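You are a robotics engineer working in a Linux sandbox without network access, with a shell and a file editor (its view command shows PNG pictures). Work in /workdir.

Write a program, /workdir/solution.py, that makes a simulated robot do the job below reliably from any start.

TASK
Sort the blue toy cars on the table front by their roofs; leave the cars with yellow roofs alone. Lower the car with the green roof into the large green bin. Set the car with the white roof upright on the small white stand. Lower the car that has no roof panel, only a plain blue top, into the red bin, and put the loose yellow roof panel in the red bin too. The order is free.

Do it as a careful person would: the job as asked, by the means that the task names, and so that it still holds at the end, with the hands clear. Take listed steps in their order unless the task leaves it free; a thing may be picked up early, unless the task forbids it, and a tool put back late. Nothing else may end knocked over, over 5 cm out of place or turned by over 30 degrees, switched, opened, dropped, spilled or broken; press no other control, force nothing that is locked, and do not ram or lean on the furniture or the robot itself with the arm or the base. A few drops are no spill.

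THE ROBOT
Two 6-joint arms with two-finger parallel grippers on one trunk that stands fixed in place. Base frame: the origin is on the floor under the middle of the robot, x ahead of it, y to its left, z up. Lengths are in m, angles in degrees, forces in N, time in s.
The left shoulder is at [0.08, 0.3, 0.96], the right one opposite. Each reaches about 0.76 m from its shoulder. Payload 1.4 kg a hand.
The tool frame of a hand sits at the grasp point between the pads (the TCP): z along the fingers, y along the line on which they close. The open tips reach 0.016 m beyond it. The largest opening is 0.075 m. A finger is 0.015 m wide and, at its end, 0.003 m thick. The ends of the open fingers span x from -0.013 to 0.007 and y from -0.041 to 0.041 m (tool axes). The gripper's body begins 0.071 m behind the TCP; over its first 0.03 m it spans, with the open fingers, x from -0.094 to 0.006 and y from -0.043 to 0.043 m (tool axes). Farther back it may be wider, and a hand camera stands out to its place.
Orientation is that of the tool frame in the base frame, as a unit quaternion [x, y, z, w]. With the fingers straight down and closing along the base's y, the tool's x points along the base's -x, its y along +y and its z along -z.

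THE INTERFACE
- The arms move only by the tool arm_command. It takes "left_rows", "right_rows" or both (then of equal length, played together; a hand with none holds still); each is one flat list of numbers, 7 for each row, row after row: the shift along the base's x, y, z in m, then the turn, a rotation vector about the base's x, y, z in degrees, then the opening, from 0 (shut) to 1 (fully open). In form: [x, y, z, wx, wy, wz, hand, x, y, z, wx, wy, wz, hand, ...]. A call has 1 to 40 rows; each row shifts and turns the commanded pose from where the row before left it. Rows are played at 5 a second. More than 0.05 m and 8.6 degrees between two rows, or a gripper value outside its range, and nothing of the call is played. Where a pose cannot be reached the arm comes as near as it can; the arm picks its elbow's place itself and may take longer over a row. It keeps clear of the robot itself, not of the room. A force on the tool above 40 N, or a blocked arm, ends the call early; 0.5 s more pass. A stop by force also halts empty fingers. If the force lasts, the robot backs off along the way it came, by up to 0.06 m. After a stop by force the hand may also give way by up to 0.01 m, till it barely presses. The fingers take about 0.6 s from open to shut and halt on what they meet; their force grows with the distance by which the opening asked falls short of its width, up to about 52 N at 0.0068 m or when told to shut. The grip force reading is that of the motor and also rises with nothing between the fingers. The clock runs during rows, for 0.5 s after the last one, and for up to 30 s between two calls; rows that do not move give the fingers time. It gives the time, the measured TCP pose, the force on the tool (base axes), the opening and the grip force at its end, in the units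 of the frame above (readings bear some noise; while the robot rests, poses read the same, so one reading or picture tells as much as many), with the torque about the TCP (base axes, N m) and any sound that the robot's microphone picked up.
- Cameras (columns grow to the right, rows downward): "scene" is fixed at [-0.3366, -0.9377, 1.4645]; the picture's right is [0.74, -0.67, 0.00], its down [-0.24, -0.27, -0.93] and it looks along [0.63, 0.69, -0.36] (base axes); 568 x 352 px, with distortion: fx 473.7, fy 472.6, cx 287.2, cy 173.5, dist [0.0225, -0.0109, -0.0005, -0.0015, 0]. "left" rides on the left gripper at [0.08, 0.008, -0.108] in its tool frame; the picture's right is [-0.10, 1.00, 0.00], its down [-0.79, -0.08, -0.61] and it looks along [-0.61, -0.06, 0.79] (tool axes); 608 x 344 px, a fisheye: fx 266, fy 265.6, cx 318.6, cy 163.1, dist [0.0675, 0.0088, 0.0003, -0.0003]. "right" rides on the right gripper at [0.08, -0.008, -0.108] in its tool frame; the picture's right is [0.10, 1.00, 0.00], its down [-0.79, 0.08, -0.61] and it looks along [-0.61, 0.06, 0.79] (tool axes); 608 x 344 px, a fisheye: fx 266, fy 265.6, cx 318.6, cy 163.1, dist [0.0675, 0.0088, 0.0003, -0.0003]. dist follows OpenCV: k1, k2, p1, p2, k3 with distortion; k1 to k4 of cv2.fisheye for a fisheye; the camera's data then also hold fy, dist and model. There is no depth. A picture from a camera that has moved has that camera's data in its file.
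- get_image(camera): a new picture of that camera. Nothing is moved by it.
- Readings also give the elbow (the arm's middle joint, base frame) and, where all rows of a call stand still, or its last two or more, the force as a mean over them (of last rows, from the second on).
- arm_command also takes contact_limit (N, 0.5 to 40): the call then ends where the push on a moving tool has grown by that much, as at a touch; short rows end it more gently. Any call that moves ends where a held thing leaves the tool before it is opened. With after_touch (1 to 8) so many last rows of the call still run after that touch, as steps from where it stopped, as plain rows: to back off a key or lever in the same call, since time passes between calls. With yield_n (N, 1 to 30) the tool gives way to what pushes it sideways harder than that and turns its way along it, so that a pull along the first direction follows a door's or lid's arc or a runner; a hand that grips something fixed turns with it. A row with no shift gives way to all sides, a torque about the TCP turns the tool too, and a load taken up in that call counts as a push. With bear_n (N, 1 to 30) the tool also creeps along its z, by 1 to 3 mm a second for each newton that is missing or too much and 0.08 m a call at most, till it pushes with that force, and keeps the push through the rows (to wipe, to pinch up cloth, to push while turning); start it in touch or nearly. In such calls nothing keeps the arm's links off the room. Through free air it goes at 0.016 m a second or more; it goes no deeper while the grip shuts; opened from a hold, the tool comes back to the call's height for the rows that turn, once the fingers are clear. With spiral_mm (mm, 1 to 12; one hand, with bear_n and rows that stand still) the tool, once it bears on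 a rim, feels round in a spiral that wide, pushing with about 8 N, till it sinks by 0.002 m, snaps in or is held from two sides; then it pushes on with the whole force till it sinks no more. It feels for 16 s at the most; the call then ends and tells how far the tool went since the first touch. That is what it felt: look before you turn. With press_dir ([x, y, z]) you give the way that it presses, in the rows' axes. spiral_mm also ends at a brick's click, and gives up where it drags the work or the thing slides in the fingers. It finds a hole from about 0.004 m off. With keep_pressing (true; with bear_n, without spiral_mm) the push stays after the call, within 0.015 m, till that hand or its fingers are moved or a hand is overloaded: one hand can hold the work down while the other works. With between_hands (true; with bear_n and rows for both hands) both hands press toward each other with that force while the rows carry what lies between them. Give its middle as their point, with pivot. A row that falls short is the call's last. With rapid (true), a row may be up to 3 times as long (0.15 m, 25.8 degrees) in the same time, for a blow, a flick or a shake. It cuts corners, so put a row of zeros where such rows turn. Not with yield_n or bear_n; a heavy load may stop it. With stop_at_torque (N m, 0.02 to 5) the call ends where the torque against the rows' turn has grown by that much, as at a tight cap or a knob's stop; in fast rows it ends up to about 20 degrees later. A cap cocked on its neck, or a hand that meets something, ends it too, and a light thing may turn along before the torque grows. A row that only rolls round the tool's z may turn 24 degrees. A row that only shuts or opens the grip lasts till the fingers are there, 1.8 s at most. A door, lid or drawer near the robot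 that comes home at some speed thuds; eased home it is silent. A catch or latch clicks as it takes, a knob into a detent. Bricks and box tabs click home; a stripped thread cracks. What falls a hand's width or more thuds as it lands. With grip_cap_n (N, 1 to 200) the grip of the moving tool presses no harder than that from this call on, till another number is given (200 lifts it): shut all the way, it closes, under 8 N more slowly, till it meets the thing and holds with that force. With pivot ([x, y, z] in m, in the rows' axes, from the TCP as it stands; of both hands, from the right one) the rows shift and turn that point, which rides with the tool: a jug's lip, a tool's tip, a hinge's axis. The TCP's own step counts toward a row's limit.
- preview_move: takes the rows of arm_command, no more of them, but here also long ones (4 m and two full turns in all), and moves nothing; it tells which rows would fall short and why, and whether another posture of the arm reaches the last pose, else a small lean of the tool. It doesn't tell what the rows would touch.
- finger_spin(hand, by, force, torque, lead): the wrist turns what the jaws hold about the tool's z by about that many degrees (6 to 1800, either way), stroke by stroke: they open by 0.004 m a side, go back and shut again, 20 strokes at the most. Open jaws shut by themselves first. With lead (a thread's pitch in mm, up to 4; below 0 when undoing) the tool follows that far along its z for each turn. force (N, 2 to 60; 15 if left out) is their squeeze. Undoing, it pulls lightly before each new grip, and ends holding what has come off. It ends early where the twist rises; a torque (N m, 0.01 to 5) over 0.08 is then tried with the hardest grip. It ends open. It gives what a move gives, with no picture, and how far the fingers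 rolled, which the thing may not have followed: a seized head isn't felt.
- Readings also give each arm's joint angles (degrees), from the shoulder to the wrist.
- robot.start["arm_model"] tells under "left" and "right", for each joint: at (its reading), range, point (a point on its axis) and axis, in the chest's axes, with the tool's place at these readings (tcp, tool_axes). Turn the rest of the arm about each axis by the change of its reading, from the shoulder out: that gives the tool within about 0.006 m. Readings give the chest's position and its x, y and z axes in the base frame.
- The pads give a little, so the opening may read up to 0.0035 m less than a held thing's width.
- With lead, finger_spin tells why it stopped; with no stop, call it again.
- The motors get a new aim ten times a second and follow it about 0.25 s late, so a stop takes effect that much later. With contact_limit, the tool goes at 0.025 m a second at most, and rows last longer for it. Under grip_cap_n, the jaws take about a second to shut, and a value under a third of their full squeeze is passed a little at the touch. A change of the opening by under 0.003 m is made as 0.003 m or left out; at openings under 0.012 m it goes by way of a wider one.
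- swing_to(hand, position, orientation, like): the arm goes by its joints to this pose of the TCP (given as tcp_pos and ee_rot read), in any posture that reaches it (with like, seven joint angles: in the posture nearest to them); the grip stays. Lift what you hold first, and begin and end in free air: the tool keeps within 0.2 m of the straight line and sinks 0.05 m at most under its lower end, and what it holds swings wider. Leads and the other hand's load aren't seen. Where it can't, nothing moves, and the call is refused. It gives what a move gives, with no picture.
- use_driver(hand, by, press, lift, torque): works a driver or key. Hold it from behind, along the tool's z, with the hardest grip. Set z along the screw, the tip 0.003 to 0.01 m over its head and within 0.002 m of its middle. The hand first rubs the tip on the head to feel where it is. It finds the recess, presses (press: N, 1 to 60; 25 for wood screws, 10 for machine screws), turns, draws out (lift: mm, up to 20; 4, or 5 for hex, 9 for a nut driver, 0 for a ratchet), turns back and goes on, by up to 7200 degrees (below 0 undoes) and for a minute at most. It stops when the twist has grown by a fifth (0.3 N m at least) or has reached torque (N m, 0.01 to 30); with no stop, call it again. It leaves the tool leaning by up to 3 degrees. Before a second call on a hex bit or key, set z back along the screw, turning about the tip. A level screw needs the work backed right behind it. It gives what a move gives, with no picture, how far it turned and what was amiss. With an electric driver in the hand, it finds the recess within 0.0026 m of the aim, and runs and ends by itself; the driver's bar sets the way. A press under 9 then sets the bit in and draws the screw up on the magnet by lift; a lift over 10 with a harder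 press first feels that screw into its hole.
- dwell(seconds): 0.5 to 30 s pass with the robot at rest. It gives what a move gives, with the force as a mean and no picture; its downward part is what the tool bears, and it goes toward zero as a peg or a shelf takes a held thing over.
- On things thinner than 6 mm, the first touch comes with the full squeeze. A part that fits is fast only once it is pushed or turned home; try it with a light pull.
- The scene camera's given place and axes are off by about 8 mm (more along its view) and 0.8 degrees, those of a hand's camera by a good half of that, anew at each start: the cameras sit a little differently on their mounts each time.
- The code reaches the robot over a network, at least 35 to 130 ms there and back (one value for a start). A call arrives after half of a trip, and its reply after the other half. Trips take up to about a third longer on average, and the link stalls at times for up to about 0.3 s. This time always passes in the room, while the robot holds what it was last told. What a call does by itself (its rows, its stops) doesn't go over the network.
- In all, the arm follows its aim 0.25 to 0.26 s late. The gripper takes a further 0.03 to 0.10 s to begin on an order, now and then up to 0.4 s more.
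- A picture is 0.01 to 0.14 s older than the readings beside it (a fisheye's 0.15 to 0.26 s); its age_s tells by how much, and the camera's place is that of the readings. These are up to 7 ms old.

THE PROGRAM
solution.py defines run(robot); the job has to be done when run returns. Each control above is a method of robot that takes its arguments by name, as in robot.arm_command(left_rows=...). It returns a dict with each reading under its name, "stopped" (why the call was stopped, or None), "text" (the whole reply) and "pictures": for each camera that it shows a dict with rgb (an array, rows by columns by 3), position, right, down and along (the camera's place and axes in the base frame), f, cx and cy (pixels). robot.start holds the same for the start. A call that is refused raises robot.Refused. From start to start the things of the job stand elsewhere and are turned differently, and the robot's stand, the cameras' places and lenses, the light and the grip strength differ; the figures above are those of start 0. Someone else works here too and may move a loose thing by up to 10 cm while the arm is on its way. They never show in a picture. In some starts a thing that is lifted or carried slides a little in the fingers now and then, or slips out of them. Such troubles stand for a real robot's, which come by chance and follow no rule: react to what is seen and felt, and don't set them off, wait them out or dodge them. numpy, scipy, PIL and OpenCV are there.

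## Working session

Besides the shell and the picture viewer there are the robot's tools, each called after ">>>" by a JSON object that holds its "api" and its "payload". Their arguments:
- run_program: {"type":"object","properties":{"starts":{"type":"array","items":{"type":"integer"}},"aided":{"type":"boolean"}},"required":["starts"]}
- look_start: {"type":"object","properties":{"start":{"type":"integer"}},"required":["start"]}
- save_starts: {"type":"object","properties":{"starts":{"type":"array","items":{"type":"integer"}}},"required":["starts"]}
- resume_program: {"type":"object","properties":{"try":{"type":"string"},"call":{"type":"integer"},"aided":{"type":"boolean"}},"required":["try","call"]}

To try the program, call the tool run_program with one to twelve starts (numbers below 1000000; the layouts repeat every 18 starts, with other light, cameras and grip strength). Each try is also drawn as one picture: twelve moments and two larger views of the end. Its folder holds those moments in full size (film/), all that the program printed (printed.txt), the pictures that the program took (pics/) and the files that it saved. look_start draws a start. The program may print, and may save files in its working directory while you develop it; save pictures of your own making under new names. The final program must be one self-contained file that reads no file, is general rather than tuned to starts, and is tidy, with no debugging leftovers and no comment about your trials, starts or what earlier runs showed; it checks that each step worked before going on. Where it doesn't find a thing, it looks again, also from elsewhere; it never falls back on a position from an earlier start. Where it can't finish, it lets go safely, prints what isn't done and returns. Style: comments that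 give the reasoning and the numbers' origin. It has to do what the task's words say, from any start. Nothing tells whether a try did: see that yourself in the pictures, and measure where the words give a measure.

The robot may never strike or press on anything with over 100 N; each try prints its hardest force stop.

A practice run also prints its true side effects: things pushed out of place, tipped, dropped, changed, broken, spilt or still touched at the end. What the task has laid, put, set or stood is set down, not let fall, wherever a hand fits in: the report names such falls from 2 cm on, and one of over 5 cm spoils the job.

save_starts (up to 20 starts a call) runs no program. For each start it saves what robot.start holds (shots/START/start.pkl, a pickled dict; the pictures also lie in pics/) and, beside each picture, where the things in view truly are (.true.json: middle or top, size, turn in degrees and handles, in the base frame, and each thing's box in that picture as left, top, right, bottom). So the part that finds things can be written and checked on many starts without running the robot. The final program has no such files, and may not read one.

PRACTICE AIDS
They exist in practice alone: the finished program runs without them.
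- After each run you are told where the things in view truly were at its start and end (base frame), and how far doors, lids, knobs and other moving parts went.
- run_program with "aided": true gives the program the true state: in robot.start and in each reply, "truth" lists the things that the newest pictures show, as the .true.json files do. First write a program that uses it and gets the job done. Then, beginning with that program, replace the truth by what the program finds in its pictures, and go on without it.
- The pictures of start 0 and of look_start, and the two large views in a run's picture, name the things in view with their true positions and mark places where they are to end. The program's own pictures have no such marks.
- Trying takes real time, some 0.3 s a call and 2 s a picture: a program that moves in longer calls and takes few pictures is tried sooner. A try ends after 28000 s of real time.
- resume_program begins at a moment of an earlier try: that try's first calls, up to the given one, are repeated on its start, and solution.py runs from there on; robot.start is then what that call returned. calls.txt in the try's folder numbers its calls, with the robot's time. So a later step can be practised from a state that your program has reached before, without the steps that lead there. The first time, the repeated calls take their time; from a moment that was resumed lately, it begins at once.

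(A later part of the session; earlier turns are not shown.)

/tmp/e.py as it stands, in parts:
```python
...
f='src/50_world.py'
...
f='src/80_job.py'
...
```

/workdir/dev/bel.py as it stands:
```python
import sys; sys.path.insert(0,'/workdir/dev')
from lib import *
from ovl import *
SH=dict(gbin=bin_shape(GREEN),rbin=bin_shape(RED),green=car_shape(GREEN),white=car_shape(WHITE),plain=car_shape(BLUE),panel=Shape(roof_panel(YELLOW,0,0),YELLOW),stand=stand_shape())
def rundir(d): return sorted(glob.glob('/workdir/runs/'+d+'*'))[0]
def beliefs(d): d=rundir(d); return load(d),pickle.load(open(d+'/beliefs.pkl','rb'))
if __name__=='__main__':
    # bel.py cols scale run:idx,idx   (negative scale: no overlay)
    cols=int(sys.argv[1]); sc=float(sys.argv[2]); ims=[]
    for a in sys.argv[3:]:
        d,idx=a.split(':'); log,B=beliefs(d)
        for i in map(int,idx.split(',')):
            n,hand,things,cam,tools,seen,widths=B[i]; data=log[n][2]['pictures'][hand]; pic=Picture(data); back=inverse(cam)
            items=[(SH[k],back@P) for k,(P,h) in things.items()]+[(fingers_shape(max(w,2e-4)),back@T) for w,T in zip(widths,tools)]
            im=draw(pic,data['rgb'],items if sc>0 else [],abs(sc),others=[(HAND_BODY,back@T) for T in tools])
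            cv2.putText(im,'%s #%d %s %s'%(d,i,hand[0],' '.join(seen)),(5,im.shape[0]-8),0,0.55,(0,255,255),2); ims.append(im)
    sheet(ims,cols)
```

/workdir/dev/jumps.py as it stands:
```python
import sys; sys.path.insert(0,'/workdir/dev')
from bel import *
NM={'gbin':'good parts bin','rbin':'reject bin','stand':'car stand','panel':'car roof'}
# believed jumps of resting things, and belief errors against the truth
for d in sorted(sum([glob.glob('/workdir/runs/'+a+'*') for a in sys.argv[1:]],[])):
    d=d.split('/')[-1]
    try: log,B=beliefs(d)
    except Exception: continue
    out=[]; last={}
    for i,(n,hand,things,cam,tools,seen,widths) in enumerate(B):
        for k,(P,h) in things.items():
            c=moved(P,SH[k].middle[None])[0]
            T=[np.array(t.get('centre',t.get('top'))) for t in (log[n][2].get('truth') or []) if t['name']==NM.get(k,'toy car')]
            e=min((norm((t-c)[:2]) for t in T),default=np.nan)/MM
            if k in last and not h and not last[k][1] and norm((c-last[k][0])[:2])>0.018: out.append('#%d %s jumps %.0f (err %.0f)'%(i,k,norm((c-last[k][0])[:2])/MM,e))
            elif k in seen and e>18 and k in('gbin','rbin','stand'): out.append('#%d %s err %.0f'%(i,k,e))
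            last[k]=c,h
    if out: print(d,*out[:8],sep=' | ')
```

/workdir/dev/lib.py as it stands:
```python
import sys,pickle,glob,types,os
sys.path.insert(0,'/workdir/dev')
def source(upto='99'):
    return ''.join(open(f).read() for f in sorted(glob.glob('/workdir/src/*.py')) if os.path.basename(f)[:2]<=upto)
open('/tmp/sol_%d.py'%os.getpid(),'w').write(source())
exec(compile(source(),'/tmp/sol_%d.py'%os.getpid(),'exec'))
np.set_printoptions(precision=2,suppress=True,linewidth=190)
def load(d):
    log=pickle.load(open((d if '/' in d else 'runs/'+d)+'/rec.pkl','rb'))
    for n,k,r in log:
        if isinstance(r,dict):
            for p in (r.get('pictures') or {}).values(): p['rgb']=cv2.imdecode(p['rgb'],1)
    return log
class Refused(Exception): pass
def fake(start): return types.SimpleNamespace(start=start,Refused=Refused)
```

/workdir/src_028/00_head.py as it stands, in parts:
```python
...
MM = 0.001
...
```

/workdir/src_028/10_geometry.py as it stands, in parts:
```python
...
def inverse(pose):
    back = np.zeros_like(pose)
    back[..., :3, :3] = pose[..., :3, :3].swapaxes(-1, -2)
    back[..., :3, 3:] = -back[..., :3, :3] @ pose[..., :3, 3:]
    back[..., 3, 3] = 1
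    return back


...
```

>>> {"api": "run_program", "payload": {"starts": [73,66,3,13,74,75], "aided": true}}

```text
start 73: the program ran to its end; ended at 432 s after 228 calls; force stops 0; side effects: none; picture: runs/029_start73/film.png
truly, at the start (base frame, m): toy car middle [0.575, -0.095, 0.885], turned -90.0 degrees; good parts bin middle [0.604, -0.255, 0.912], turned 90.0 degrees; toy car middle [0.575, -0.42, 0.885], turned -90.0 degrees; car stand top [0.787, 0.042, 0.888], turned -35.0 degrees; toy car middle [0.561, 0.118, 0.888], turned -24.0 degrees; reject bin middle [0.682, 0.392, 0.912], turned 44.0 degrees; car roof middle [0.588, 0.06, 0.853], turned -90.0 degrees; rear right wheel middle [0.548, 0.179, 0.867], turned to -4.7 degrees (shut 0.0, open 360.0); roof screw middle [0.572, 0.142, 0.914], turned -24.0 degrees; front right wheel middle [0.507, 0.088, 0.873], turned to -0.7 degrees (shut 0.0, open 360.0); bonnet screw middle [0.548, 0.089, 0.899], turned -24.0 degrees; rear left wheel middle [0.615, 0.149, 0.867], turned to -0.9 degrees (shut 0.0, open 360.0); front left wheel middle [0.526, -0.457, 0.867], turned to 0.0 degrees (shut 0.0, open 360.0); front left wheel middle [0.574, 0.058, 0.873], turned to 11.6 degrees (shut 0.0, open 360.0); bonnet screw middle [0.542, -0.095, 0.893], turned -90.0 degrees; car roof middle [0.592, -0.42, 0.911], turned -90.0 degrees
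truly, at the end (base frame, m): toy car middle [0.588, -0.266, 0.889], turned -90.0 degrees; good parts bin middle [0.604, -0.255, 0.912], turned 90.0 degrees; toy car middle [0.785, 0.041, 0.915], turned -33.0 degrees; car stand top [0.787, 0.042, 0.888], turned -35.0 degrees; toy car middle [0.658, 0.344, 0.889], turned -137.0 degrees; reject bin middle [0.665, 0.327, 0.912], turned 44.0 degrees; car roof middle [0.694, 0.299, 0.857], turned -60.0 degrees; car roof middle [0.605, -0.266, 0.915], turned -90.0 degrees
truly, parts that move: rear right wheel turns from 0 (shut) to 360 (open) degrees: -4.7 at the start, -53.3 to 0 on the way, -6.4 at the end; front right wheel turns from 0 (shut) to 360 (open) degrees: -0.7 at the start, -51.5 to 13.9 on the way, -27.1 at the end; rear left wheel turns from 0 (shut) to 360 (open) degrees: -0.9 at the start, -17.9 to 0.7 on the way, 0.7 at the end; front left wheel turns from 0 (shut) to 360 (open) degrees: 0 at the start, 0 to 0 on the way, 0 at the end; front left wheel turns from 0 (shut) to 360 (open) degrees: 11.6 at the start, 11.6 to 11.6 on the way, 11.6 at the end; front left wheel turns from 0 (shut) to 360 (open) degrees: 0 at the start, -40.4 to 91.1 on the way, 91.1 at the end; rear right wheel turns from 0 (shut) to 360 (open) degrees: 0 at the start, 0 to 0 on the way, 0 at the end; rear right wheel turns from 0 (shut) to 360 (open) degrees: -4.7 at the start, -4.7 to -4.7 on the way, -4.7 at the end
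Done: the car with the green roof has been set down in its place, the green bin
Done: the loose yellow roof panel has been set down in its place, the red bin
Done: the car with no roof panel has been set down in its place, the red bin
Done: the car with the white roof has been set down in its place, the white stand

start 66: the program ran to its end; ended at 284 s after 163 calls; force stops 0; side effects: none; picture: runs/029_start66/film.png
truly, at the start (base frame, m): toy car middle [0.475, -0.095, 0.885], turned -90.0 degrees; good parts bin middle [0.551, -0.239, 0.912], turned -89.0 degrees; toy car middle [0.475, -0.42, 0.885], turned -90.0 degrees; car stand top [0.687, 0.042, 0.888], turned -35.0 degrees; toy car middle [0.498, 0.143, 0.888], turned 32.0 degrees; reject bin middle [0.507, 0.371, 0.912], turned -93.0 degrees; car roof middle [0.488, 0.06, 0.853], turned -89.0 degrees; rear right wheel middle [0.441, 0.165, 0.867], turned to -0.6 degrees (shut 0.0, open 360.0); roof screw middle [0.485, 0.165, 0.914], turned 32.0 degrees; rear left wheel middle [0.503, 0.205, 0.867], turned to -5.4 degrees (shut 0.0, open 360.0); front right wheel middle [0.426, -0.383, 0.867], turned to 0.0 degrees (shut 0.0, open 360.0); front right wheel middle [0.494, 0.081, 0.873], turned to 11.6 degrees (shut 0.0, open 360.0); front left wheel middle [0.556, 0.12, 0.873], turned to -0.8 degrees (shut 0.0, open 360.0); front left wheel middle [0.426, -0.132, 0.867], turned to 0.0 degrees (shut 0.0, open 360.0); car roof middle [0.492, -0.42, 0.911], turned -90.0 degrees; rear right wheel middle [0.526, -0.383, 0.867], turned to 0.0 degrees (shut 0.0, open 360.0)
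truly, at the end (base frame, m): toy car middle [0.551, -0.236, 0.889], turned -82.0 degrees; good parts bin middle [0.551, -0.239, 0.912], turned -89.0 degrees; toy car middle [0.686, 0.039, 0.915], turned -36.0 degrees; car stand top [0.687, 0.042, 0.888], turned -35.0 degrees; toy car middle [0.493, 0.372, 0.889], turned 77.0 degrees; reject bin middle [0.507, 0.371, 0.912], turned -93.0 degrees; rear right wheel middle [0.436, 0.347, 0.871], turned to -16.7 degrees (shut 0.0, open 360.0); front right wheel middle [0.498, -0.206, 0.871], turned to -1.3 degrees (shut 0.0, open 360.0); car roof middle [0.569, -0.234, 0.915], turned -82.0 degrees; front left wheel middle [0.473, 0.575, 0.878], turned to 0.1 degrees (shut 0.0, open 360.0); rear right wheel middle [0.597, -0.193, 0.871], turned to -1.3 degrees (shut 0.0, open 360.0)
truly, parts that move: rear right wheel turns from 0 (shut) to 360 (open) degrees: -0.6 at the start, -0.6 to -0.6 on the way, -0.6 at the end; rear left wheel turns from 0 (shut) to 360 (open) degrees: -5.4 at the start, -8.3 to 0.1 on the way, -7.9 at the end; front right wheel turns from 0 (shut) to 360 (open) degrees: 0 at the start, 0 to 0 on the way, 0 at the end; front right wheel turns from 0 (shut) to 360 (open) degrees: 11.6 at the start, 11.6 to 11.6 on the way, 11.6 at the end; front left wheel turns from 0 (shut) to 360 (open) degrees: -0.8 at the start, -0.8 to -0.8 on the way, -0.8 at the end; front left wheel turns from 0 (shut) to 360 (open) degrees: 0 at the start, 0 to 0 on the way, 0 at the end; rear right wheel turns from 0 (shut) to 360 (open) degrees: 0 at the start, 0 to 0 on the way, 0 at the end; front left wheel turns from 0 (shut) to 360 (open) degrees: 0 at the start, -1 to 17.1 on the way, 0.1 at the end
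Done: the car with the green roof has been set down in its place, the green bin
Done: the loose yellow roof panel has been set down in its place, the red bin
Done: the car with no roof panel has been set down in its place, the red bin
Done: the car with the white roof has been set down in its place, the white stand

start 3: the program ran to its end; ended at 292 s after 184 calls; force stops 0; side effects: none; picture: runs/029_start3/film.png
truly, at the start (base frame, m): toy car middle [0.475, -0.095, 0.885], turned -90.0 degrees; good parts bin middle [0.505, -0.25, 0.912], turned -90.0 degrees; toy car middle [0.475, -0.42, 0.885], turned -90.0 degrees; car stand top [0.687, 0.042, 0.888], turned -35.0 degrees; toy car middle [0.47, 0.161, 0.885], turned -43.0 degrees; reject bin middle [0.512, 0.415, 0.912], turned -150.0 degrees; car roof middle [0.488, 0.06, 0.853], turned -90.0 degrees; front right wheel middle [0.41, 0.151, 0.867], turned to 0.3 degrees (shut 0.0, open 360.0); rear right wheel middle [0.478, 0.223, 0.867], turned to 0.3 degrees (shut 0.0, open 360.0); front left wheel middle [0.426, -0.457, 0.867], turned to 0.0 degrees (shut 0.0, open 360.0); car roof middle [0.492, -0.42, 0.911], turned -90.0 degrees; front left wheel middle [0.463, 0.1, 0.867], turned to 0.3 degrees (shut 0.0, open 360.0); rear left wheel middle [0.532, 0.173, 0.867], turned to 0.3 degrees (shut 0.0, open 360.0); rear left wheel middle [0.526, -0.457, 0.867], turned to 0.0 degrees (shut 0.0, open 360.0); front left wheel middle [0.473, 0.575, 0.878], turned to 0.1 degrees (shut 0.0, open 360.0); car roof middle [0.532, 0.611, 0.933], turned -90.0 degrees
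truly, at the end (base frame, m): toy car middle [0.498, -0.253, 0.889], turned -96.0 degrees; good parts bin middle [0.505, -0.25, 0.912], turned -90.0 degrees; toy car middle [0.688, 0.038, 0.915], turned -34.0 degrees; toy car middle [0.524, 0.41, 0.889], turned -144.0 degrees; reject bin middle [0.512, 0.415, 0.912], turned -150.0 degrees; front left wheel middle [0.446, -0.284, 0.871], turned to 23.5 degrees (shut 0.0, open 360.0); car roof middle [0.516, -0.254, 0.915], turned -96.0 degrees; bonnet screw middle [0.505, 0.437, 0.897], turned -144.0 degrees; bonnet screw middle [0.485, 0.612, 0.907], turned -90.0 degrees; car roof middle [0.532, 0.611, 0.933], turned -90.0 degrees
truly, parts that move: front right wheel turns from 0 (shut) to 360 (open) degrees: 0.3 at the start, -9.7 to 42.8 on the way, 1.2 at the end; rear right wheel turns from 0 (shut) to 360 (open) degrees: 0.3 at the start, -6 to 38.1 on the way, 38.1 at the end; front left wheel turns from 0 (shut) to 360 (open) degrees: 0 at the start, 0 to 0 on the way, 0 at the end; front left wheel turns from 0 (shut) to 360 (open) degrees: 0.3 at the start, 0.3 to 0.3 on the way, 0.3 at the end; rear left wheel turns from 0 (shut) to 360 (open) degrees: 0.3 at the start, 0.3 to 0.3 on the way, 0.3 at the end; rear left wheel turns from 0 (shut) to 360 (open) degrees: 0 at the start, 0 to 0 on the way, -0 at the end; front left wheel turns from 0 (shut) to 360 (open) degrees: 0.1 at the start, 0.1 to 0.1 on the way, 0.1 at the end; front left wheel turns from 0 (shut) to 360 (open) degrees: 0 at the start, 0 to 3.9 on the way, 3.9 at the end
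Done: the car with the green roof has been set down in its place, the green bin
Done: the loose yellow roof panel has been set down in its place, the red bin
Done: the car with no roof panel has been set down in its place, the red bin
Done: the car with the white roof has been set down in its place, the white stand

start 13: the program ran to its end; ended at 271 s after 155 calls; force stops 0; side effects: none; picture: runs/029_start13/film.png
truly, at the start (base frame, m): toy car middle [0.475, -0.145, 0.885], turned -90.0 degrees; good parts bin middle [0.505, -0.3, 0.912], turned -90.0 degrees; toy car middle [0.475, -0.47, 0.885], turned -90.0 degrees; car stand top [0.687, -0.008, 0.888], turned -35.0 degrees; toy car middle [0.468, 0.162, 0.885], turned -65.0 degrees; reject bin middle [0.505, 0.394, 0.912], turned 110.0 degrees; car roof middle [0.488, 0.01, 0.853], turned -90.0 degrees; front right wheel middle [0.408, 0.175, 0.867], turned to 0.3 degrees (shut 0.0, open 360.0); front left wheel middle [0.426, -0.182, 0.867], turned to 0.0 degrees (shut 0.0, open 360.0); roof screw middle [0.499, -0.145, 0.912], turned -90.0 degrees; car roof middle [0.492, -0.145, 0.911], turned -90.0 degrees; bonnet screw middle [0.442, -0.145, 0.893], turned -90.0 degrees; car roof middle [0.492, -0.47, 0.911], turned -90.0 degrees; rear right wheel middle [0.526, -0.108, 0.867], turned to 0.0 degrees (shut 0.0, open 360.0); rear right wheel middle [0.499, 0.217, 0.867], turned to 0.3 degrees (shut 0.0, open 360.0); front right wheel middle [0.426, -0.108, 0.867], turned to 0.0 degrees (shut 0.0, open 360.0)
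truly, at the end (base frame, m): toy car middle [0.563, -0.309, 0.889], turned -83.0 degrees; good parts bin middle [0.565, -0.313, 0.912], turned -90.0 degrees; toy car middle [0.688, -0.009, 0.915], turned -36.0 degrees; reject bin middle [0.506, 0.393, 0.912], turned 109.0 degrees; car roof middle [0.58, -0.306, 0.915], turned -83.0 degrees
truly, parts that move: front right wheel turns from 0 (shut) to 360 (open) degrees: 0.3 at the start, 0.3 to 0.3 on the way, 0.3 at the end; front left wheel turns from 0 (shut) to 360 (open) degrees: 0 at the start, -16.1 to 13.6 on the way, 9.2 at the end; rear right wheel turns from 0 (shut) to 360 (open) degrees: 0 at the start, 0 to 0 on the way, 0 at the end; rear right wheel turns from 0 (shut) to 360 (open) degrees: 0.3 at the start, 0.3 to 0.3 on the way, 0.3 at the end; front right wheel turns from 0 (shut) to 360 (open) degrees: 0 at the start, 0 to 0 on the way, 0 at the end; rear right wheel turns from 0 (shut) to 360 (open) degrees: 0 at the start, -3.5 to 0.3 on the way, -0.2 at the end; front right wheel turns from 0 (shut) to 360 (open) degrees: 0 at the start, -2.7 to 4.5 on the way, -0.1 at the end; rear left wheel turns from 0 (shut) to 360 (open) degrees: 0 at the start, -3.3 to 0.3 on the way, -0 at the end
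Done: the car with the green roof has been set down in its place, the green bin
Done: the loose yellow roof panel has been set down in its place, the red bin
Done: the car with no roof panel has been set down in its place, the red bin
Done: the car with the white roof has been set down in its place, the white stand

start 74: the program ran to its end; ended at 351 s after 198 calls; force stops 0; side effects: none; picture: runs/029_start74/film.png
truly, at the start (base frame, m): toy car middle [0.475, -0.095, 0.885], turned -90.0 degrees; good parts bin middle [0.505, -0.25, 0.912], turned -90.0 degrees; toy car middle [0.475, -0.42, 0.885], turned -90.0 degrees; car stand top [0.687, 0.042, 0.888], turned -35.0 degrees; toy car middle [0.49, 0.113, 0.885], turned -82.0 degrees; reject bin middle [0.498, 0.354, 0.912], turned 15.0 degrees; car roof middle [0.488, 0.06, 0.853], turned -88.0 degrees; front left wheel middle [0.426, -0.457, 0.867], turned to 0.0 degrees (shut 0.0, open 360.0); front right wheel middle [0.436, 0.142, 0.867], turned to -69.4 degrees (shut 0.0, open 360.0); car roof middle [0.492, -0.42, 0.911], turned -90.0 degrees; front left wheel middle [0.447, 0.069, 0.867], turned to -69.5 degrees (shut 0.0, open 360.0); rear left wheel middle [0.526, -0.457, 0.867], turned to 0.0 degrees (shut 0.0, open 360.0); front left wheel middle [0.473, 0.575, 0.878], turned to 0.1 degrees (shut 0.0, open 360.0); rear left wheel middle [0.546, 0.083, 0.867], turned to -118.0 degrees (shut 0.0, open 360.0); car roof middle [0.532, 0.611, 0.933], turned -90.0 degrees; toy car middle [0.519, 0.612, 0.904], turned -90.0 degrees
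truly, at the end (base frame, m): toy car middle [0.494, -0.244, 0.889], turned -85.0 degrees; good parts bin middle [0.505, -0.25, 0.912], turned -90.0 degrees; toy car middle [0.686, 0.039, 0.915], turned -36.0 degrees; toy car middle [0.503, 0.37, 0.889], turned 13.0 degrees; reject bin middle [0.498, 0.354, 0.912], turned 15.0 degrees; car roof middle [0.512, -0.243, 0.915], turned -85.0 degrees; roof screw middle [0.497, 0.393, 0.916], turned 13.0 degrees; front right wheel middle [0.478, 0.314, 0.871], turned to -86.4 degrees (shut 0.0, open 360.0); bonnet screw middle [0.51, 0.338, 0.897], turned 13.0 degrees; rear right wheel middle [0.455, 0.411, 0.871], turned to -117.0 degrees (shut 0.0, open 360.0); spare screw middle [0.62, -0.376, 0.858], turned 10.0 degrees; car roof middle [0.532, 0.611, 0.933], turned -90.0 degrees
truly, parts that move: front left wheel turns from 0 (shut) to 360 (open) degrees: 0 at the start, 0 to 0 on the way, 0 at the end; front right wheel turns from 0 (shut) to 360 (open) degrees: -69.4 at the start, -86.4 to 40.1 on the way, -86.4 at the end; front left wheel turns from 0 (shut) to 360 (open) degrees: -69.5 at the start, -69.5 to -69.1 on the way, -69.1 at the end; rear left wheel turns from 0 (shut) to 360 (open) degrees: 0 at the start, 0 to 0 on the way, 0 at the end; front left wheel turns from 0 (shut) to 360 (open) degrees: 0.1 at the start, 0.1 to 0.1 on the way, 0.1 at the end; rear left wheel turns from 0 (shut) to 360 (open) degrees: -118 at the start, -118 to -118 on the way, -118 at the end; rear left wheel turns from 0 (shut) to 360 (open) degrees: 0 at the start, -149.4 to 0.7 on the way, -149.4 at the end; front left wheel turns from 0 (shut) to 360 (open) degrees: 0 at the start, -0.5 to 0 on the way, -0.5 at the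 end
the right arm was stopped: stopped in row 4 (right hand): the held thing left the tool; the commanded pose is now the measured one
Done: the car with the green roof has been set down in its place, the green bin
Done: the loose yellow roof panel has been set down in its place, the red bin
Done: the car with no roof panel has been set down in its place, the red bin
Done: the car with the white roof has been set down in its place, the white stand

start 75: the program ran to its end; ended at 362 s after 241 calls; force stops 0; side effects: none; picture: runs/029_start75/film.png
truly, at the start (base frame, m): toy car middle [0.475, -0.095, 0.885], turned -90.0 degrees; good parts bin middle [0.505, -0.25, 0.912], turned -90.0 degrees; toy car middle [0.475, -0.42, 0.885], turned -90.0 degrees; car stand top [0.687, 0.042, 0.888], turned -35.0 degrees; toy car middle [0.47, 0.161, 0.885], turned -43.0 degrees; reject bin middle [0.512, 0.415, 0.912], turned -150.0 degrees; car roof middle [0.488, 0.06, 0.853], turned -90.0 degrees; front right wheel middle [0.41, 0.151, 0.867], turned to 0.3 degrees (shut 0.0, open 360.0); rear right wheel middle [0.478, 0.223, 0.867], turned to 0.3 degrees (shut 0.0, open 360.0); front left wheel middle [0.426, -0.457, 0.867], turned to 0.0 degrees (shut 0.0, open 360.0); car roof middle [0.492, -0.42, 0.911], turned -90.0 degrees; front left wheel middle [0.463, 0.1, 0.867], turned to 0.3 degrees (shut 0.0, open 360.0); rear left wheel middle [0.532, 0.173, 0.867], turned to 0.3 degrees (shut 0.0, open 360.0); rear left wheel middle [0.526, -0.457, 0.867], turned to 0.0 degrees (shut 0.0, open 360.0); front left wheel middle [0.473, 0.575, 0.878], turned to 0.1 degrees (shut 0.0, open 360.0); car roof middle [0.532, 0.611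, 0.933], turned -90.0 degrees
truly, at the end (base frame, m): toy car middle [0.547, -0.268, 0.889], turned -84.0 degrees; good parts bin middle [0.558, -0.274, 0.912], turned -90.0 degrees; toy car middle [0.683, 0.043, 0.915], turned -35.0 degrees; toy car middle [0.512, 0.433, 0.889], turned 25.0 degrees; reject bin middle [0.513, 0.416, 0.912], turned -150.0 degrees; roof screw middle [0.501, 0.455, 0.916], turned 25.0 degrees; car roof middle [0.564, -0.266, 0.915], turned -84.0 degrees; bonnet screw middle [0.485, 0.612, 0.907], turned -90.0 degrees; car roof middle [0.532, 0.611, 0.933], turned -90.0 degrees
truly, parts that move: front right wheel turns from 0 (shut) to 360 (open) degrees: 0.3 at the start, -4.6 to 23.9 on the way, -4.6 at the end; rear right wheel turns from 0 (shut) to 360 (open) degrees: 0.3 at the start, -49.4 to 0.3 on the way, -4.6 at the end; front left wheel turns from 0 (shut) to 360 (open) degrees: 0 at the start, 0 to 0 on the way, 0 at the end; front left wheel turns from 0 (shut) to 360 (open) degrees: 0.3 at the start, 0.3 to 0.3 on the way, 0.3 at the end; rear left wheel turns from 0 (shut) to 360 (open) degrees: 0.3 at the start, 0.3 to 0.3 on the way, 0.3 at the end; rear left wheel turns from 0 (shut) to 360 (open) degrees: 0 at the start, 0 to 0 on the way, 0 at the end; front left wheel turns from 0 (shut) to 360 (open) degrees: 0.1 at the start, 0.1 to 0.1 on the way, 0.1 at the end; front left wheel turns from 0 (shut) to 360 (open) degrees: 0 at the start, 0 to 0 on the way, 0 at the end
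the left hand did not get into place
Done: the car with the green roof has been set down in its place, the green bin
Done: the loose yellow roof panel has been set down in its place, the red bin
Done: the car with no roof panel has been set down in its place, the red bin
Done: the car with the white roof has been set down in its place, the white stand
```

```bash
cd /workdir && export OMP_NUM_THREADS=1 && grep -n -B14 -A6 TROUBLE runs/029_start75/trace.txt | cut -c1-150; python dev/jumps.py 029; sed -n 1,200p runs/029_start73/trace.txt | grep -n -A12 'SET_DOWN p' | cut -c1-130
```

```text
44-  look#33 call 95 l tcp [0.513 0.416 0.89 ] w 43.7 rbin panel
45-  look#34 call 98 l tcp [0.512 0.417 0.873] w 43.7 panel
46-  look#35 call 101 l tcp [0.507 0.415 0.912] w 55.8 rbin panel
47-  look#36 call 103 l tcp [0.43  0.449 1.056] w 55.8 rbin panel
48-  look#37 call 105 l tcp [0.431 0.451 1.056] w 55.8 rbin panel
49-  look#38 call 108 r tcp [ 0.421 -0.12   1.008] w 67.9 gbin plain green rbin white stand
50-clear 62 12 plan plain left cost 15 width 52 lean 31  -> 
51-TAKE plain
52-  look#39 call 112 l tcp [ 0.487 -0.078  0.966] w 74.7 gbin plain stand
53-  look#40 call 120 l tcp [ 0.487 -0.079  0.929] w 74.7 plain gbin white
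54-  look#41 call 125 l tcp [ 0.487 -0.082  0.932] w 74.7 plain gbin stand white
55-  look#42 call 131 l tcp [ 0.485 -0.076  0.923] w 74.7 plain gbin white
56-  look#43 call 133 l tcp [ 0.487 -0.083  0.93 ] w 74.7 plain gbin stand
57-  look#44 call 136 l tcp [ 0.487 -0.077  0.92 ] w 74.7 plain gbin
58:TROUBLE the left hand did not get into place
59-  look#45 call 139 l tcp [0.432 0.448 1.055] w 74.7 rbin panel
60-  look#46 call 142 r tcp [ 0.418 -0.115  1.009] w 67.9 gbin plain green rbin white stand
61-clear 61 12 plan plain left cost 16 width 52 lean 32  -> 
62-TAKE plain
63-  look#47 call 149 l tcp [ 0.483 -0.076  0.964] w 74.7 gbin plain stand white
64-  look#48 call 157 l tcp [ 0.485 -0.08   0.929] w 74.7 plain gbin stand white
029_start13 | #11 gbin err 60 | #12 gbin err 60 | #14 gbin jumps 57 (err 3)
029_start66 | #1 green jumps 19 (err 2)
029_start73 | #0 rbin err 32 | #1 rbin jumps 26 (err 7) | #1 green jumps 36 (err 9) | #1 plain jumps 27 (err 9) | #18 rbin err 58 | #31 rbin jumps 65 (err 2)
029_start75 | #8 gbin jumps 50 (err 7)
30:SET_DOWN plain
31-  look#23 call 74 r tcp [ 0.611 -0.074  0.933] w 50.9 plain gbin stand
32-  look#24 call 77 r tcp [ 0.614 -0.077  0.913] w 50.9 plain gbin
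33-  look#25 call 80 r tcp [ 0.612 -0.078  0.947] w 74.9 plain gbin stand
34-  look#26 call 83 l tcp [0.515 0.105 1.005] w 75.0 gbin plain stand panel
35-clear 37 4 plan panel left cost 136 width 45 lean -21  -> 
36-clear 15 2 plan panel left cost 184 width 45 lean 46 bench -> 
37-clear 14 15 plan panel left cost 22 width 45 lean 48  -> bench
38-TAKE panel
39-  look#27 call 86 l tcp [0.586 0.069 0.917] w 75.0 stand panel
40-  look#28 call 91 l tcp [0.587 0.07  0.877] w 75.0 stand panel
41-  look#29 call 97 l tcp [0.585 0.074 0.894] w 43.8 stand panel
42:SET_DOWN panel
43-  look#30 call 99 l tcp [0.701 0.38  1.023] w 43.8 panel
44-  look#31 call 101 r tcp [0.552 0.186 1.03 ] w 74.9 panel rbin
45-  look#32 call 104 l tcp [0.687 0.307 1.019] w 43.8 rbin panel
46-  look#33 call 106 l tcp [0.695 0.293 1.024] w 43.8 rbin panel
47-  look#34 call 108 l tcp [0.677 0.308 1.017] w 43.8 rbin panel
48-  look#35 call 110 l tcp [0.69  0.301 1.019] w 43.8 rbin panel
49-  look#36 call 114 l tcp [0.682 0.308 0.9  ] w 43.8 rbin panel
50-  look#37 call 117 l tcp [0.684 0.308 0.881] w 43.8 rbin panel
51-  look#38 call 120 l tcp [0.695 0.305 0.922] w 55.8 rbin panel
52-  look#39 call 122 l tcp [0.56  0.347 1.051] w 55.8 rbin panel
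53-  look#40 call 124 l tcp [0.556 0.345 1.052] w 55.8 rbin panel
54-  look#41 call 127 r tcp [ 0.525 -0.116  1.007] w 74.9 gbin plain rbin stand
--
62:SET_DOWN plain
63-  look#45 call 141 l tcp [0.614 0.114 0.936] w 50.5 rbin plain gbin stand
64-  look#46 call 144 l tcp [0.615 0.115 0.916] w 50.5 rbin plain gbin stand
65-  look#47 call 147 l tcp [0.616 0.118 0.952] w 74.5 rbin plain gbin stand
66-clear 54 9 plan plain left cost 30 width 52 lean 34  -> 
67-TAKE plain
68-  look#48 call 150 l tcp [0.615 0.116 0.969] w 74.5 rbin plain gbin stand
69-  look#49 call 156 l tcp [0.614 0.114 0.926] w 74.5 rbin plain gbin stand
70-  look#50 call 160 l tcp [0.615 0.113 0.947] w 50.6 rbin plain gbin stand
71:SET_DOWN plain
72-  look#51 call 162 l tcp [0.659 0.338 1.074] w 50.6 rbin plain stand
73-  look#52 call 164 l tcp [0.658 0.344 0.952] w 50.6 rbin
74-  look#53 call 167 l tcp [0.654 0.347 0.931] w 50.6 rbin
75-  look#54 call 170 l tcp [0.658 0.348 0.968] w 62.6 rbin
76-  look#55 call 172 l tcp [0.562 0.342 1.053] w 62.6 rbin plain
77-  look#56 call 174 l tcp [0.678 0.103 1.004] w 62.6 stand
78-  look#57 call 177 r tcp [ 0.499 -0.419  1.005] w 74.9 gbin white
79-clear 9 13 plan white right cost 430 width 57 lean 73  -> 
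80-clear 10 30 plan white left cost 66 width 45 lean 72 bench -> 
81-clear 18 15 plan white right cost 12 width 57 lean 65  -> bench
82-TAKE white
83-  look#58 call 181 r tcp [ 0.579 -0.42   0.959] w 74.9 gbin white
```

```bash
cd /workdir && cat dev/calls.py dev/wat.py dev/jumps.py
```

```text
import sys; sys.path.insert(0,'/workdir/dev')
from bel import *
log=load(rundir(sys.argv[1])); a,b=int(sys.argv[2]),int(sys.argv[3])
for i in range(a,b+1):
    n,k,r=log[i]
    if n=='get_image': print(i,'img',k['camera']); continue
    h=[x for x in HANDS if x+'_rows' in k][0]; rows=np.reshape(k[h+'_rows'],(-1,7))
    print(i,'t %.1f'%r['time'],h[0],len(rows),'rows d',(rows[:,:3].sum(0)/MM).round(1),'rot',rows[:,3:6].sum(0).round(1),'op %.2f'%rows[-1,6],'tcp',np.round(np.array(r[h+'_tcp_pos'])/MM,1),'w %.1f g %.0f'%(r[h+'_gripper_width']/MM,r[h+'_gripper_force']),'F',np.round(r[h+'_wrist_force']),(r['stopped'] or '')[:40])
import sys; sys.path.insert(0,'/workdir/dev')
from bel import *
NAMES=dict(gbin='green_bin',rbin='red_bin',green='green_car',white='white_car',plain='plain_car',panel='panel',stand='stand')
def world_at(run,i):
    """A world with the beliefs of look i (no arm errors)."""
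    log,B=beliefs(run); w=World(fake(log[0][2])); n=B[i][0]
    r=[x[2] for x in log[:n] if x[0]!='get_image'][-1]
    for a in w.arms: a.read(r)
    first={}
    for b in B[:i+1]:
        for k,(P,h) in b[2].items(): first.setdefault(k,P)
    for k,P in first.items(): t=getattr(w,NAMES[k]); w.put(t,P,UNKNOWN); w.mark_out(t); t.base=None
    for k,(P,h) in B[i][2].items():
        t=getattr(w,NAMES[k])
        if h: a=w.arms[HANDS.index(h)]; w.put(t,inverse(B[i][4][HANDS.index(h)])@P,SLID,a)
        else: w.put(t,P,UNKNOWN)
    return w
import sys; sys.path.insert(0,'/workdir/dev')
from bel import *
NM={'gbin':'good parts bin','rbin':'reject bin','stand':'car stand','panel':'car roof'}
# believed jumps of resting things, and belief errors against the truth
for d in sorted(sum([glob.glob('/workdir/runs/'+a+'*') for a in sys.argv[1:]],[])):
    d=d.split('/')[-1]
    try: log,B=beliefs(d)
    except Exception: continue
    out=[]; last={}
    for i,(n,hand,things,cam,tools,seen,widths) in enumerate(B):
        for k,(P,h) in things.items():
            c=moved(P,SH[k].middle[None])[0]
            T=[np.array(t.get('centre',t.get('top'))) for t in (log[n][2].get('truth') or []) if t['name']==NM.get(k,'toy car')]
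            e=min((norm((t-c)[:2]) for t in T),default=np.nan)/MM
            if k in last and not h and not last[k][1] and norm((c-last[k][0])[:2])>0.018: out.append('#%d %s jumps %.0f (err %.0f)'%(i,k,norm((c-last[k][0])[:2])/MM,e))
            elif k in seen and e>18 and k in('gbin','rbin','stand'): out.append('#%d %s err %.0f'%(i,k,e))
            last[k]=c,h
    if out: print(d,*out[:8],sep=' | ')
```

```bash
cd /workdir && export OMP_NUM_THREADS=1 && python dev/calls.py 029_start75 112 137; python - <<'EOF'
import sys; sys.path.insert(0,'/workdir/dev')
from bel import *
log,B=beliefs('029_start75')
for i in range(39,45):
    n,hand,things,cam,tools,seen,w=B[i]; r=[x[2] for x in log[:n] if x[0]!='get_image'][-1]
    L=inverse(things['plain'][0])@tools[0]
    print(i,'believed-read',(tools[0][:3,3]-r['left_tcp_pos'])/MM,'in car',L[:3,3]/MM,'car',things['plain'][0][:3,3]/MM,r['left_joint angles'])
EOF
```

```text
112 img left
113 t 186.2 l 4 rows d [  0.5  -1.3 -44.4] rot [2.1 2.5 0.3] op 1.00 tcp [484.9 -88.9 925.7] w 74.7 g 0 F [ 4. -4.  1.] 
114 t 187.2 l 1 rows d [-0.1 -1.2  7.3] rot [-0.4 -0.4  0. ] op 1.00 tcp [485.5 -90.7 937. ] w 74.7 g 0 F [ 2. -1.  1.] 
115 t 187.9 l 1 rows d [-0.6  0.3 -2.1] rot [ 0.3  0.2 -0.1] op 1.00 tcp [485.  -90.9 936.7] w 74.7 g 0 F [-10.  12.  -4.] 
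116 t 188.7 l 1 rows d [-0.2  0.5 -1.9] rot [ 0.2  0.2 -0.1] op 1.00 tcp [483.7 -89.6 931.3] w 74.7 g 0 F [-6.  7. -2.] 
117 t 189.5 l 1 rows d [ 0.9 -0.6  2.6] rot [-0.3 -0.3  0.1] op 1.00 tcp [485.2 -91.1 930. ] w 74.7 g 0 F [ 6. -5.  2.] 
118 t 190.3 l 1 rows d [-0.2  0.6  3.5] rot [-0.  -0.2  0. ] op 1.00 tcp [484.3 -90.5 929. ] w 74.7 g 0 F [ 12. -10.   3.] 
119 t 191.1 l 1 rows d [0.5 0.1 4.3] rot [-0.3 -0.3 -0. ] op 1.00 tcp [484.7 -90.6 939.7] w 74.7 g 0 F [-2.  3. -2.] 
120 img left
121 t 192.5 l 2 rows d [-0.   0.4  8.2] rot [-0.3 -0.8 -0.4] op 1.00 tcp [485.  -90.1 940.9] w 74.7 g 0 F [ 7. -8.  2.] 
122 t 193.2 l 1 rows d [-0.4  0.1 -3.7] rot [0.1 0.4 0. ] op 1.00 tcp [484.5 -90.2 939.7] w 74.7 g 0 F [-3.  4. -2.] 
123 t 194.0 l 1 rows d [-0.   0.2 -2.7] rot [0.1 0.3 0. ] op 1.00 tcp [484.7 -90.5 944.6] w 74.7 g 0 F [-7.  6. -3.] 
124 t 194.8 l 1 rows d [-0.4  0.7 -6.5] rot [0.3 0.6 0. ] op 1.00 tcp [484.6 -90.5 935.9] w 74.7 g 0 F [ 3. -6.  1.] 
125 img left
126 t 196.5 l 3 rows d [-1.   2.  -5.5] rot [ 0.7 -0.7 -0.1] op 1.00 tcp [482.7 -88.4 920.1] w 74.7 g 0 F [ 5. -5.  1.] 
127 t 197.3 l 1 rows d [0.7 0.4 7.7] rot [ 0.  -0.5 -0.1] op 1.00 tcp [485.4 -88.6 938.1] w 74.7 g 0 F [ 8. -9.  3.] 
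128 t 198.1 l 1 rows d [-1.6  0.7 -6.6] rot [0.5 0.8 0.1] op 1.00 tcp [483.  -86.8 931.8] w 74.7 g 0 F [ 4. -4.  1.] 
129 t 198.9 l 1 rows d [-0.1 -0.4 -1.4] rot [-0.2  0.2  0.3] op 1.00 tcp [482.4 -87.9 930.8] w 74.7 g 0 F [ 9. -7.  2.] 
130 t 199.7 l 1 rows d [ 0.5  0.4 -0.8] rot [0.  0.  0.1] op 1.00 tcp [482.4 -87.6 930.4] w 74.7 g 0 F [ 3. -2.  1.] 
131 img left
132 t 201.1 l 2 rows d [ 1.  -2.8 -0.4] rot [ 0.3 -0.   0.2] op 1.00 tcp [483.4 -90.3 934.6] w 74.7 g 0 F [-5.  7. -2.] 
133 img left
134 t 202.8 l 3 rows d [0.7 3.  7.5] rot [-0.3 -1.7 -1.2] op 1.00 tcp [482.9 -88.4 927.5] w 74.7 g 0 F [ 6. -6.  2.] 
135 t 203.6 l 1 rows d [0.6 1.8 2.8] rot [ 0.2 -0.1  0. ] op 1.00 tcp [484. -87. 930.] w 74.7 g 0 F [ 8. -9.  1.] 
136 img left
137 t 208.4 l 18 rows d [-216.3  385.3  188.2] rot [ 2.2  6.6 18.1] op 1.00 tcp [ 269.3  299.7 1129.6] w 74.7 g 0 F [ 2. -2.  4.] 
39 believed-read [ 1.65 11.62 -9.32] in car [ -6.54   0.72 114.82] car [480.73 -78.36 851.08] [44.4, 53.0, 0.0, 33.4, 58.5, 102.8, 24.0]
40 believed-read [  2.27  11.58 -10.44] in car [-6.19  0.64 78.18] car [480.79 -78.34 851.08] [44.6, 54.7, 0.0, 37.3, 55.8, 103.2, 24.5]
41 believed-read [ 2.37  8.47 -3.9 ] in car [-8.07  2.36 81.27] car [480.22 -78.65 850.66] [44.6, 54.4, 0.0, 38.7, 54.7, 103.1, 24.3]
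42 believed-read [ 2.72 11.41 -7.78] in car [-3.74 -2.24 70.85] car [481.51 -77.92 851.74] [44.7, 53.6, 0.0, 41.3, 53.6, 103.6, 24.1]
43 believed-read [ 3.33  7.31 -4.16] in car [-7.1   3.87 78.64] car [481.22 -77.98 851.74] [44.8, 54.0, 0.0, 39.7, 54.2, 103.6, 24.1]
44 believed-read [ 2.65 10.13 -9.81] in car [-4.91 -1.73 68.  ] car [481.93 -77.71 852.16] [44.8, 53.0, 0.0, 42.8, 52.1, 104.1, 23.1]
```

```bash
cd /workdir && grep -h TROUBLE runs/02[2-9]*/trace.txt | sed 's/stopped in row [0-9]*//; s/left\|right/X/g' | cut -c1-110 | sort | uniq -c | sort -rn; grep -l 'did not get' runs/02[2-9]*/trace.txt; ls -d runs/02[2-9]* | wc -l; python dev/calls.py 029_start75 143 162
```

```text
     15 TROUBLE the X arm was stopped:  (X hand): the held thing X the tool; the commanded pose is now the measured on
     14 TROUBLE the X hand did not get into place
     11 TROUBLE there is no clear way for the X arm
      6 TROUBLE injected
      3 TROUBLE the fingers have too little of the car with no roof panel
      3 TROUBLE the car with no roof panel is not in the hand as it should be
      2 TROUBLE the fingers missed the loose yellow roof panel
      1 TROUBLE the car with no roof panel was not found
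      1 TROUBLE the car with no roof panel is not where it was
runs/025_start2/trace.txt
runs/025_start3/trace.txt
runs/026_start64/trace.txt
runs/029_start75/trace.txt
39
143 t 222.4 r 10 rows d [-153.5 -188.3  123.8] rot [-15.2 -21.7  -3. ] op 0.90 tcp [ 269.4 -300.7 1129.7] w 67.9 g 0 F [1. 2. 1.] 
144 t 223.8 l 4 rows d [0. 0. 0.] rot [0. 0. 0.] op 1.00 tcp [ 269.2  299.7 1129. ] w 74.7 g 0 F [0. 1. 1.] 
145 t 228.4 l 20 rows d [ 215.5 -389.2 -154.1] rot [ -3.6  -8.1 -17. ] op 1.00 tcp [484.5 -90.3 973.1] w 74.7 g 0 F [ 3. -3.  2.] 
146 t 229.2 l 1 rows d [-1.2  1.5  3.7] rot [ 0.1  0.1 -0. ] op 1.00 tcp [482.8 -88.9 970.4] w 74.7 g 0 F [ 0. -1. -1.] 
147 t 229.9 l 1 rows d [0.3 0.3 5.8] rot [-0.3 -0.5  0. ] op 1.00 tcp [483.4 -89.9 993.1] w 74.7 g 0 F [-7.  8. -3.] 
148 t 230.7 l 1 rows d [ -0.8   1.7 -12.3] rot [0.8 1.4 0. ] op 1.00 tcp [481.9 -86.4 974. ] w 74.7 g 0 F [ 6. -7.  4.] 
149 img left
150 t 232.6 l 4 rows d [  0.5   0.1 -45.5] rot [2.2 2.5 0.4] op 1.00 tcp [481.8 -87.5 931.7] w 74.7 g 0 F [-0.  1.  0.] 
151 t 233.4 l 1 rows d [ 2.8 -1.6  3.7] rot [-0.7 -0.5  0.2] op 1.00 tcp [483.5 -88.8 931.5] w 74.7 g 0 F [ 0. -0.  0.] 
152 t 234.2 l 1 rows d [ 1.4 -0.7  3.8] rot [-0.4 -0.4 -0. ] op 1.00 tcp [486.7 -90.1 935.1] w 74.7 g 0 F [ 5. -4.  2.] 
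153 t 234.9 l 1 rows d [-1.2  0.4  0.7] rot [ 0.2  0.1 -0.1] op 1.00 tcp [486.  -90.5 934.9] w 74.7 g 0 F [ 4. -4.  1.] 
154 t 235.7 l 1 rows d [-0.6  0.7  0.9] rot [0.1 0.1 0. ] op 1.00 tcp [484.2 -89.6 930.2] w 74.7 g 0 F [ 5. -5.  2.] 
155 t 236.6 l 1 rows d [ 0.9 -0.   4.7] rot [-0.3 -0.4 -0. ] op 1.00 tcp [485.3 -91.6 941.8] w 74.7 g 0 F [ 7. -6.  3.] 
156 t 237.4 l 1 rows d [-0.1  1.7 -4.5] rot [0.3 0.6 0. ] op 1.00 tcp [484.7 -88.7 937.2] w 74.7 g 0 F [-6.  6. -2.] 
157 img left
158 t 239.1 l 3 rows d [2.1 1.1 9.2] rot [-1.  -1.7 -0.5] op 1.00 tcp [484.8 -87.3 931.7] w 74.7 g 0 F [ 4. -5.  0.] 
159 t 239.9 l 1 rows d [ 1.6 -0.3  2.8] rot [-0.3 -0.3  0. ] op 1.00 tcp [487.4 -88.1 937. ] w 74.7 g 0 F [ 9. -9.  2.] 
160 t 240.6 l 1 rows d [-0.6  0.3 -1.6] rot [ 0.1  0.2 -0.1] op 1.00 tcp [487.4 -88.2 936.6] w 74.7 g 0 F [ 7. -6.  2.] 
161 t 241.4 l 1 rows d [-0.6  0.4 -1.3] rot [ 0.2  0.2 -0.1] op 1.00 tcp [486.4 -86.8 938.2] w 74.7 g 0 F [ 2. -4.  0.] 
162 t 242.2 l 1 rows d [ 0.1 -0.6 -2.6] rot [0.  0.1 0.1] op 1.00 tcp [487.6 -87.8 937.8] w 74.7 g 0 F [ 5. -6.  3.] 
```

```bash
cd /workdir && cat > solution.py <<'EOF'
import numpy as np
np.set_printoptions(precision=1,suppress=True,linewidth=200)
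def run(robot):
    def go(rows):
        r=robot.arm_command(left_rows=np.ravel(rows).tolist()); return '%.1f:%.1f(%.0f)'%(r['time'],r['left_tcp_pos'][2]*1000,r['left_wrist_force'][0])
    still=[0,0,0,0,0,0,1]
    print(*[go([still]) for _ in range(12)])
    print(go([[0,0,-0.012,0,0,0,1]]),*[go([still]) for _ in range(8)])
    print(go([[0,0,0.003,0,0,0,1]]*4),*[go([still]) for _ in range(8)])
    print(go([[0,0,-0.003,0,0,0,1]]*4),*[go([still]) for _ in range(8)])
    print(go([[0,0,0.012,0,0,0,1]]),*[go([still]) for _ in range(8)])
EOF
sed -n 145,150p runs/029_start75/calls.txt | cut -c1-100
```

```text
145 228.4 s arm_command
146 229.2 s arm_command
147 229.9 s arm_command
148 230.7 s arm_command
149 230.8 s get_image
150 232.6 s arm_command
```

>>> {"api": "resume_program", "payload": {"try": "029_start75", "call": 147, "aided": true}}

```text
start 75: the program ran to its end; ended at 268 s after 48 calls; force stops 0; side effects: none; picture: runs/030_start75/film.png
truly, at the start (base frame, m): toy car middle [0.475, -0.095, 0.885], turned -90.0 degrees; good parts bin middle [0.505, -0.25, 0.912], turned -90.0 degrees; toy car middle [0.475, -0.42, 0.885], turned -90.0 degrees; car stand top [0.687, 0.042, 0.888], turned -35.0 degrees; toy car middle [0.47, 0.161, 0.885], turned -43.0 degrees; reject bin middle [0.512, 0.415, 0.912], turned -150.0 degrees; car roof middle [0.488, 0.06, 0.853], turned -90.0 degrees; front right wheel middle [0.41, 0.151, 0.867], turned to 0.3 degrees (shut 0.0, open 360.0); rear right wheel middle [0.478, 0.223, 0.867], turned to 0.3 degrees (shut 0.0, open 360.0); front left wheel middle [0.426, -0.457, 0.867], turned to 0.0 degrees (shut 0.0, open 360.0); car roof middle [0.492, -0.42, 0.911], turned -90.0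 degrees; front left wheel middle [0.463, 0.1, 0.867], turned to 0.3 degrees (shut 0.0, open 360.0); rear left wheel middle [0.532, 0.173, 0.867], turned to 0.3 degrees (shut 0.0, open 360.0); rear left wheel middle [0.526, -0.457, 0.867], turned to 0.0 degrees (shut 0.0, open 360.0); front left wheel middle [0.473, 0.575, 0.878], turned to 0.1 degrees (shut 0.0, open 360.0); car roof middle [0.532, 0.611, 0.933], turned -90.0 degrees
truly, at the end (base frame, m): toy car middle [0.547, -0.268, 0.889], turned -84.0 degrees; good parts bin middle [0.558, -0.274, 0.912], turned -90.0 degrees; toy car middle [0.475, -0.42, 0.885], turned -90.0 degrees; car stand top [0.687, 0.042, 0.888], turned -35.0 degrees; toy car middle [0.481, -0.078, 0.885], turned -104.0 degrees; reject bin middle [0.513, 0.416, 0.912], turned -150.0 degrees; car roof middle [0.513, 0.413, 0.857], turned -60.0 degrees; rear left wheel middle [0.522, -0.126, 0.867], turned to -10.6 degrees (shut 0.0, open 360.0); rear right wheel middle [0.539, -0.055, 0.867], turned to -3.8 degrees (shut 0.0, open 360.0); front left wheel middle [0.425, -0.103, 0.867], turned to -2.9 degrees (shut 0.0, open 360.0); front right wheel middle [0.442, -0.031, 0.867], turned to 3.5 degrees (shut 0.0, open 360.0); front right wheel middle [0.494, -0.236, 0.871], turned to 8.8 degrees (shut 0.0, open 360.0); car roof middle [0.564, -0.266, 0.915], turned -84.0 degrees; rear right wheel middle [0.594, -0.226, 0.871], turned to -13.3 degrees (shut 0.0, open 360.0); start button middle [0.719, -0.235, 0.887], slid to -0.0 (shut 0.0, open 0.003); front right wheel middle [0.426, -0.383, 0.867], turned to 0.0 degrees (shut 0.0, open 360.0)
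truly, parts that move: front right wheel turns from 0 (shut) to 360 (open) degrees: 0.3 at the start, -1.4 to 8.8 on the way, 8.8 at the end; rear right wheel turns from 0 (shut) to 360 (open) degrees: 0.3 at the start, -14.8 to 0.3 on the way, -3.1 at the end; front left wheel turns from 0 (shut) to 360 (open) degrees: 0 at the start, 0 to 0 on the way, 0 at the end; front left wheel turns from 0 (shut) to 360 (open) degrees: 0.3 at the start, 0.3 to 0.3 on the way, 0.3 at the end; rear left wheel turns from 0 (shut) to 360 (open) degrees: 0.3 at the start, 0.3 to 0.3 on the way, 0.3 at the end; rear left wheel turns from 0 (shut) to 360 (open) degrees: 0 at the start, 0 to 0 on the way, 0 at the end; front left wheel turns from 0 (shut) to 360 (open) degrees: 0.1 at the start, 0.1 to 0.1 on the way, 0.1 at the end; front left wheel turns from 0 (shut) to 360 (open) degrees: 0 at the start, 0 to 0 on the way, 0 at the end
230.7:993.0(-5) 231.5:993.0(-6) 232.2:993.0(-5) 233.0:993.0(-5) 233.8:992.9(-4) 234.6:992.9(-3) 235.3:992.9(-5) 236.1:992.9(-4) 236.9:992.8(-6) 237.7:992.8(-4) 238.4:992.8(-5) 239.2:992.7(-5)
240.0:958.0(9) 240.8:957.8(8) 241.5:957.9(7) 242.3:957.9(8) 243.1:958.0(7) 243.8:958.0(8) 244.6:958.1(7) 245.4:958.1(7) 246.2:958.2(7)
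247.5:987.9(-8) 248.3:988.2(-6) 249.1:988.2(-6) 249.8:988.2(-5) 250.6:988.2(-6) 251.4:988.3(-6) 252.2:988.3(-5) 252.9:988.3(-5) 253.7:988.3(-5)
255.1:962.8(8) 255.9:962.8(6) 256.6:962.8(6) 257.4:962.8(5) 258.2:962.8(5) 259.0:962.8(6) 259.8:962.9(6) 260.6:962.9(6) 261.3:962.9(6)
262.2:988.8(-8) 263.0:988.9(-5) 263.8:988.9(-5) 264.5:988.9(-5) 265.3:988.9(-5) 266.1:988.9(-4) 266.9:988.9(-5) 267.6:988.9(-5) 268.4:988.9(-5)
```

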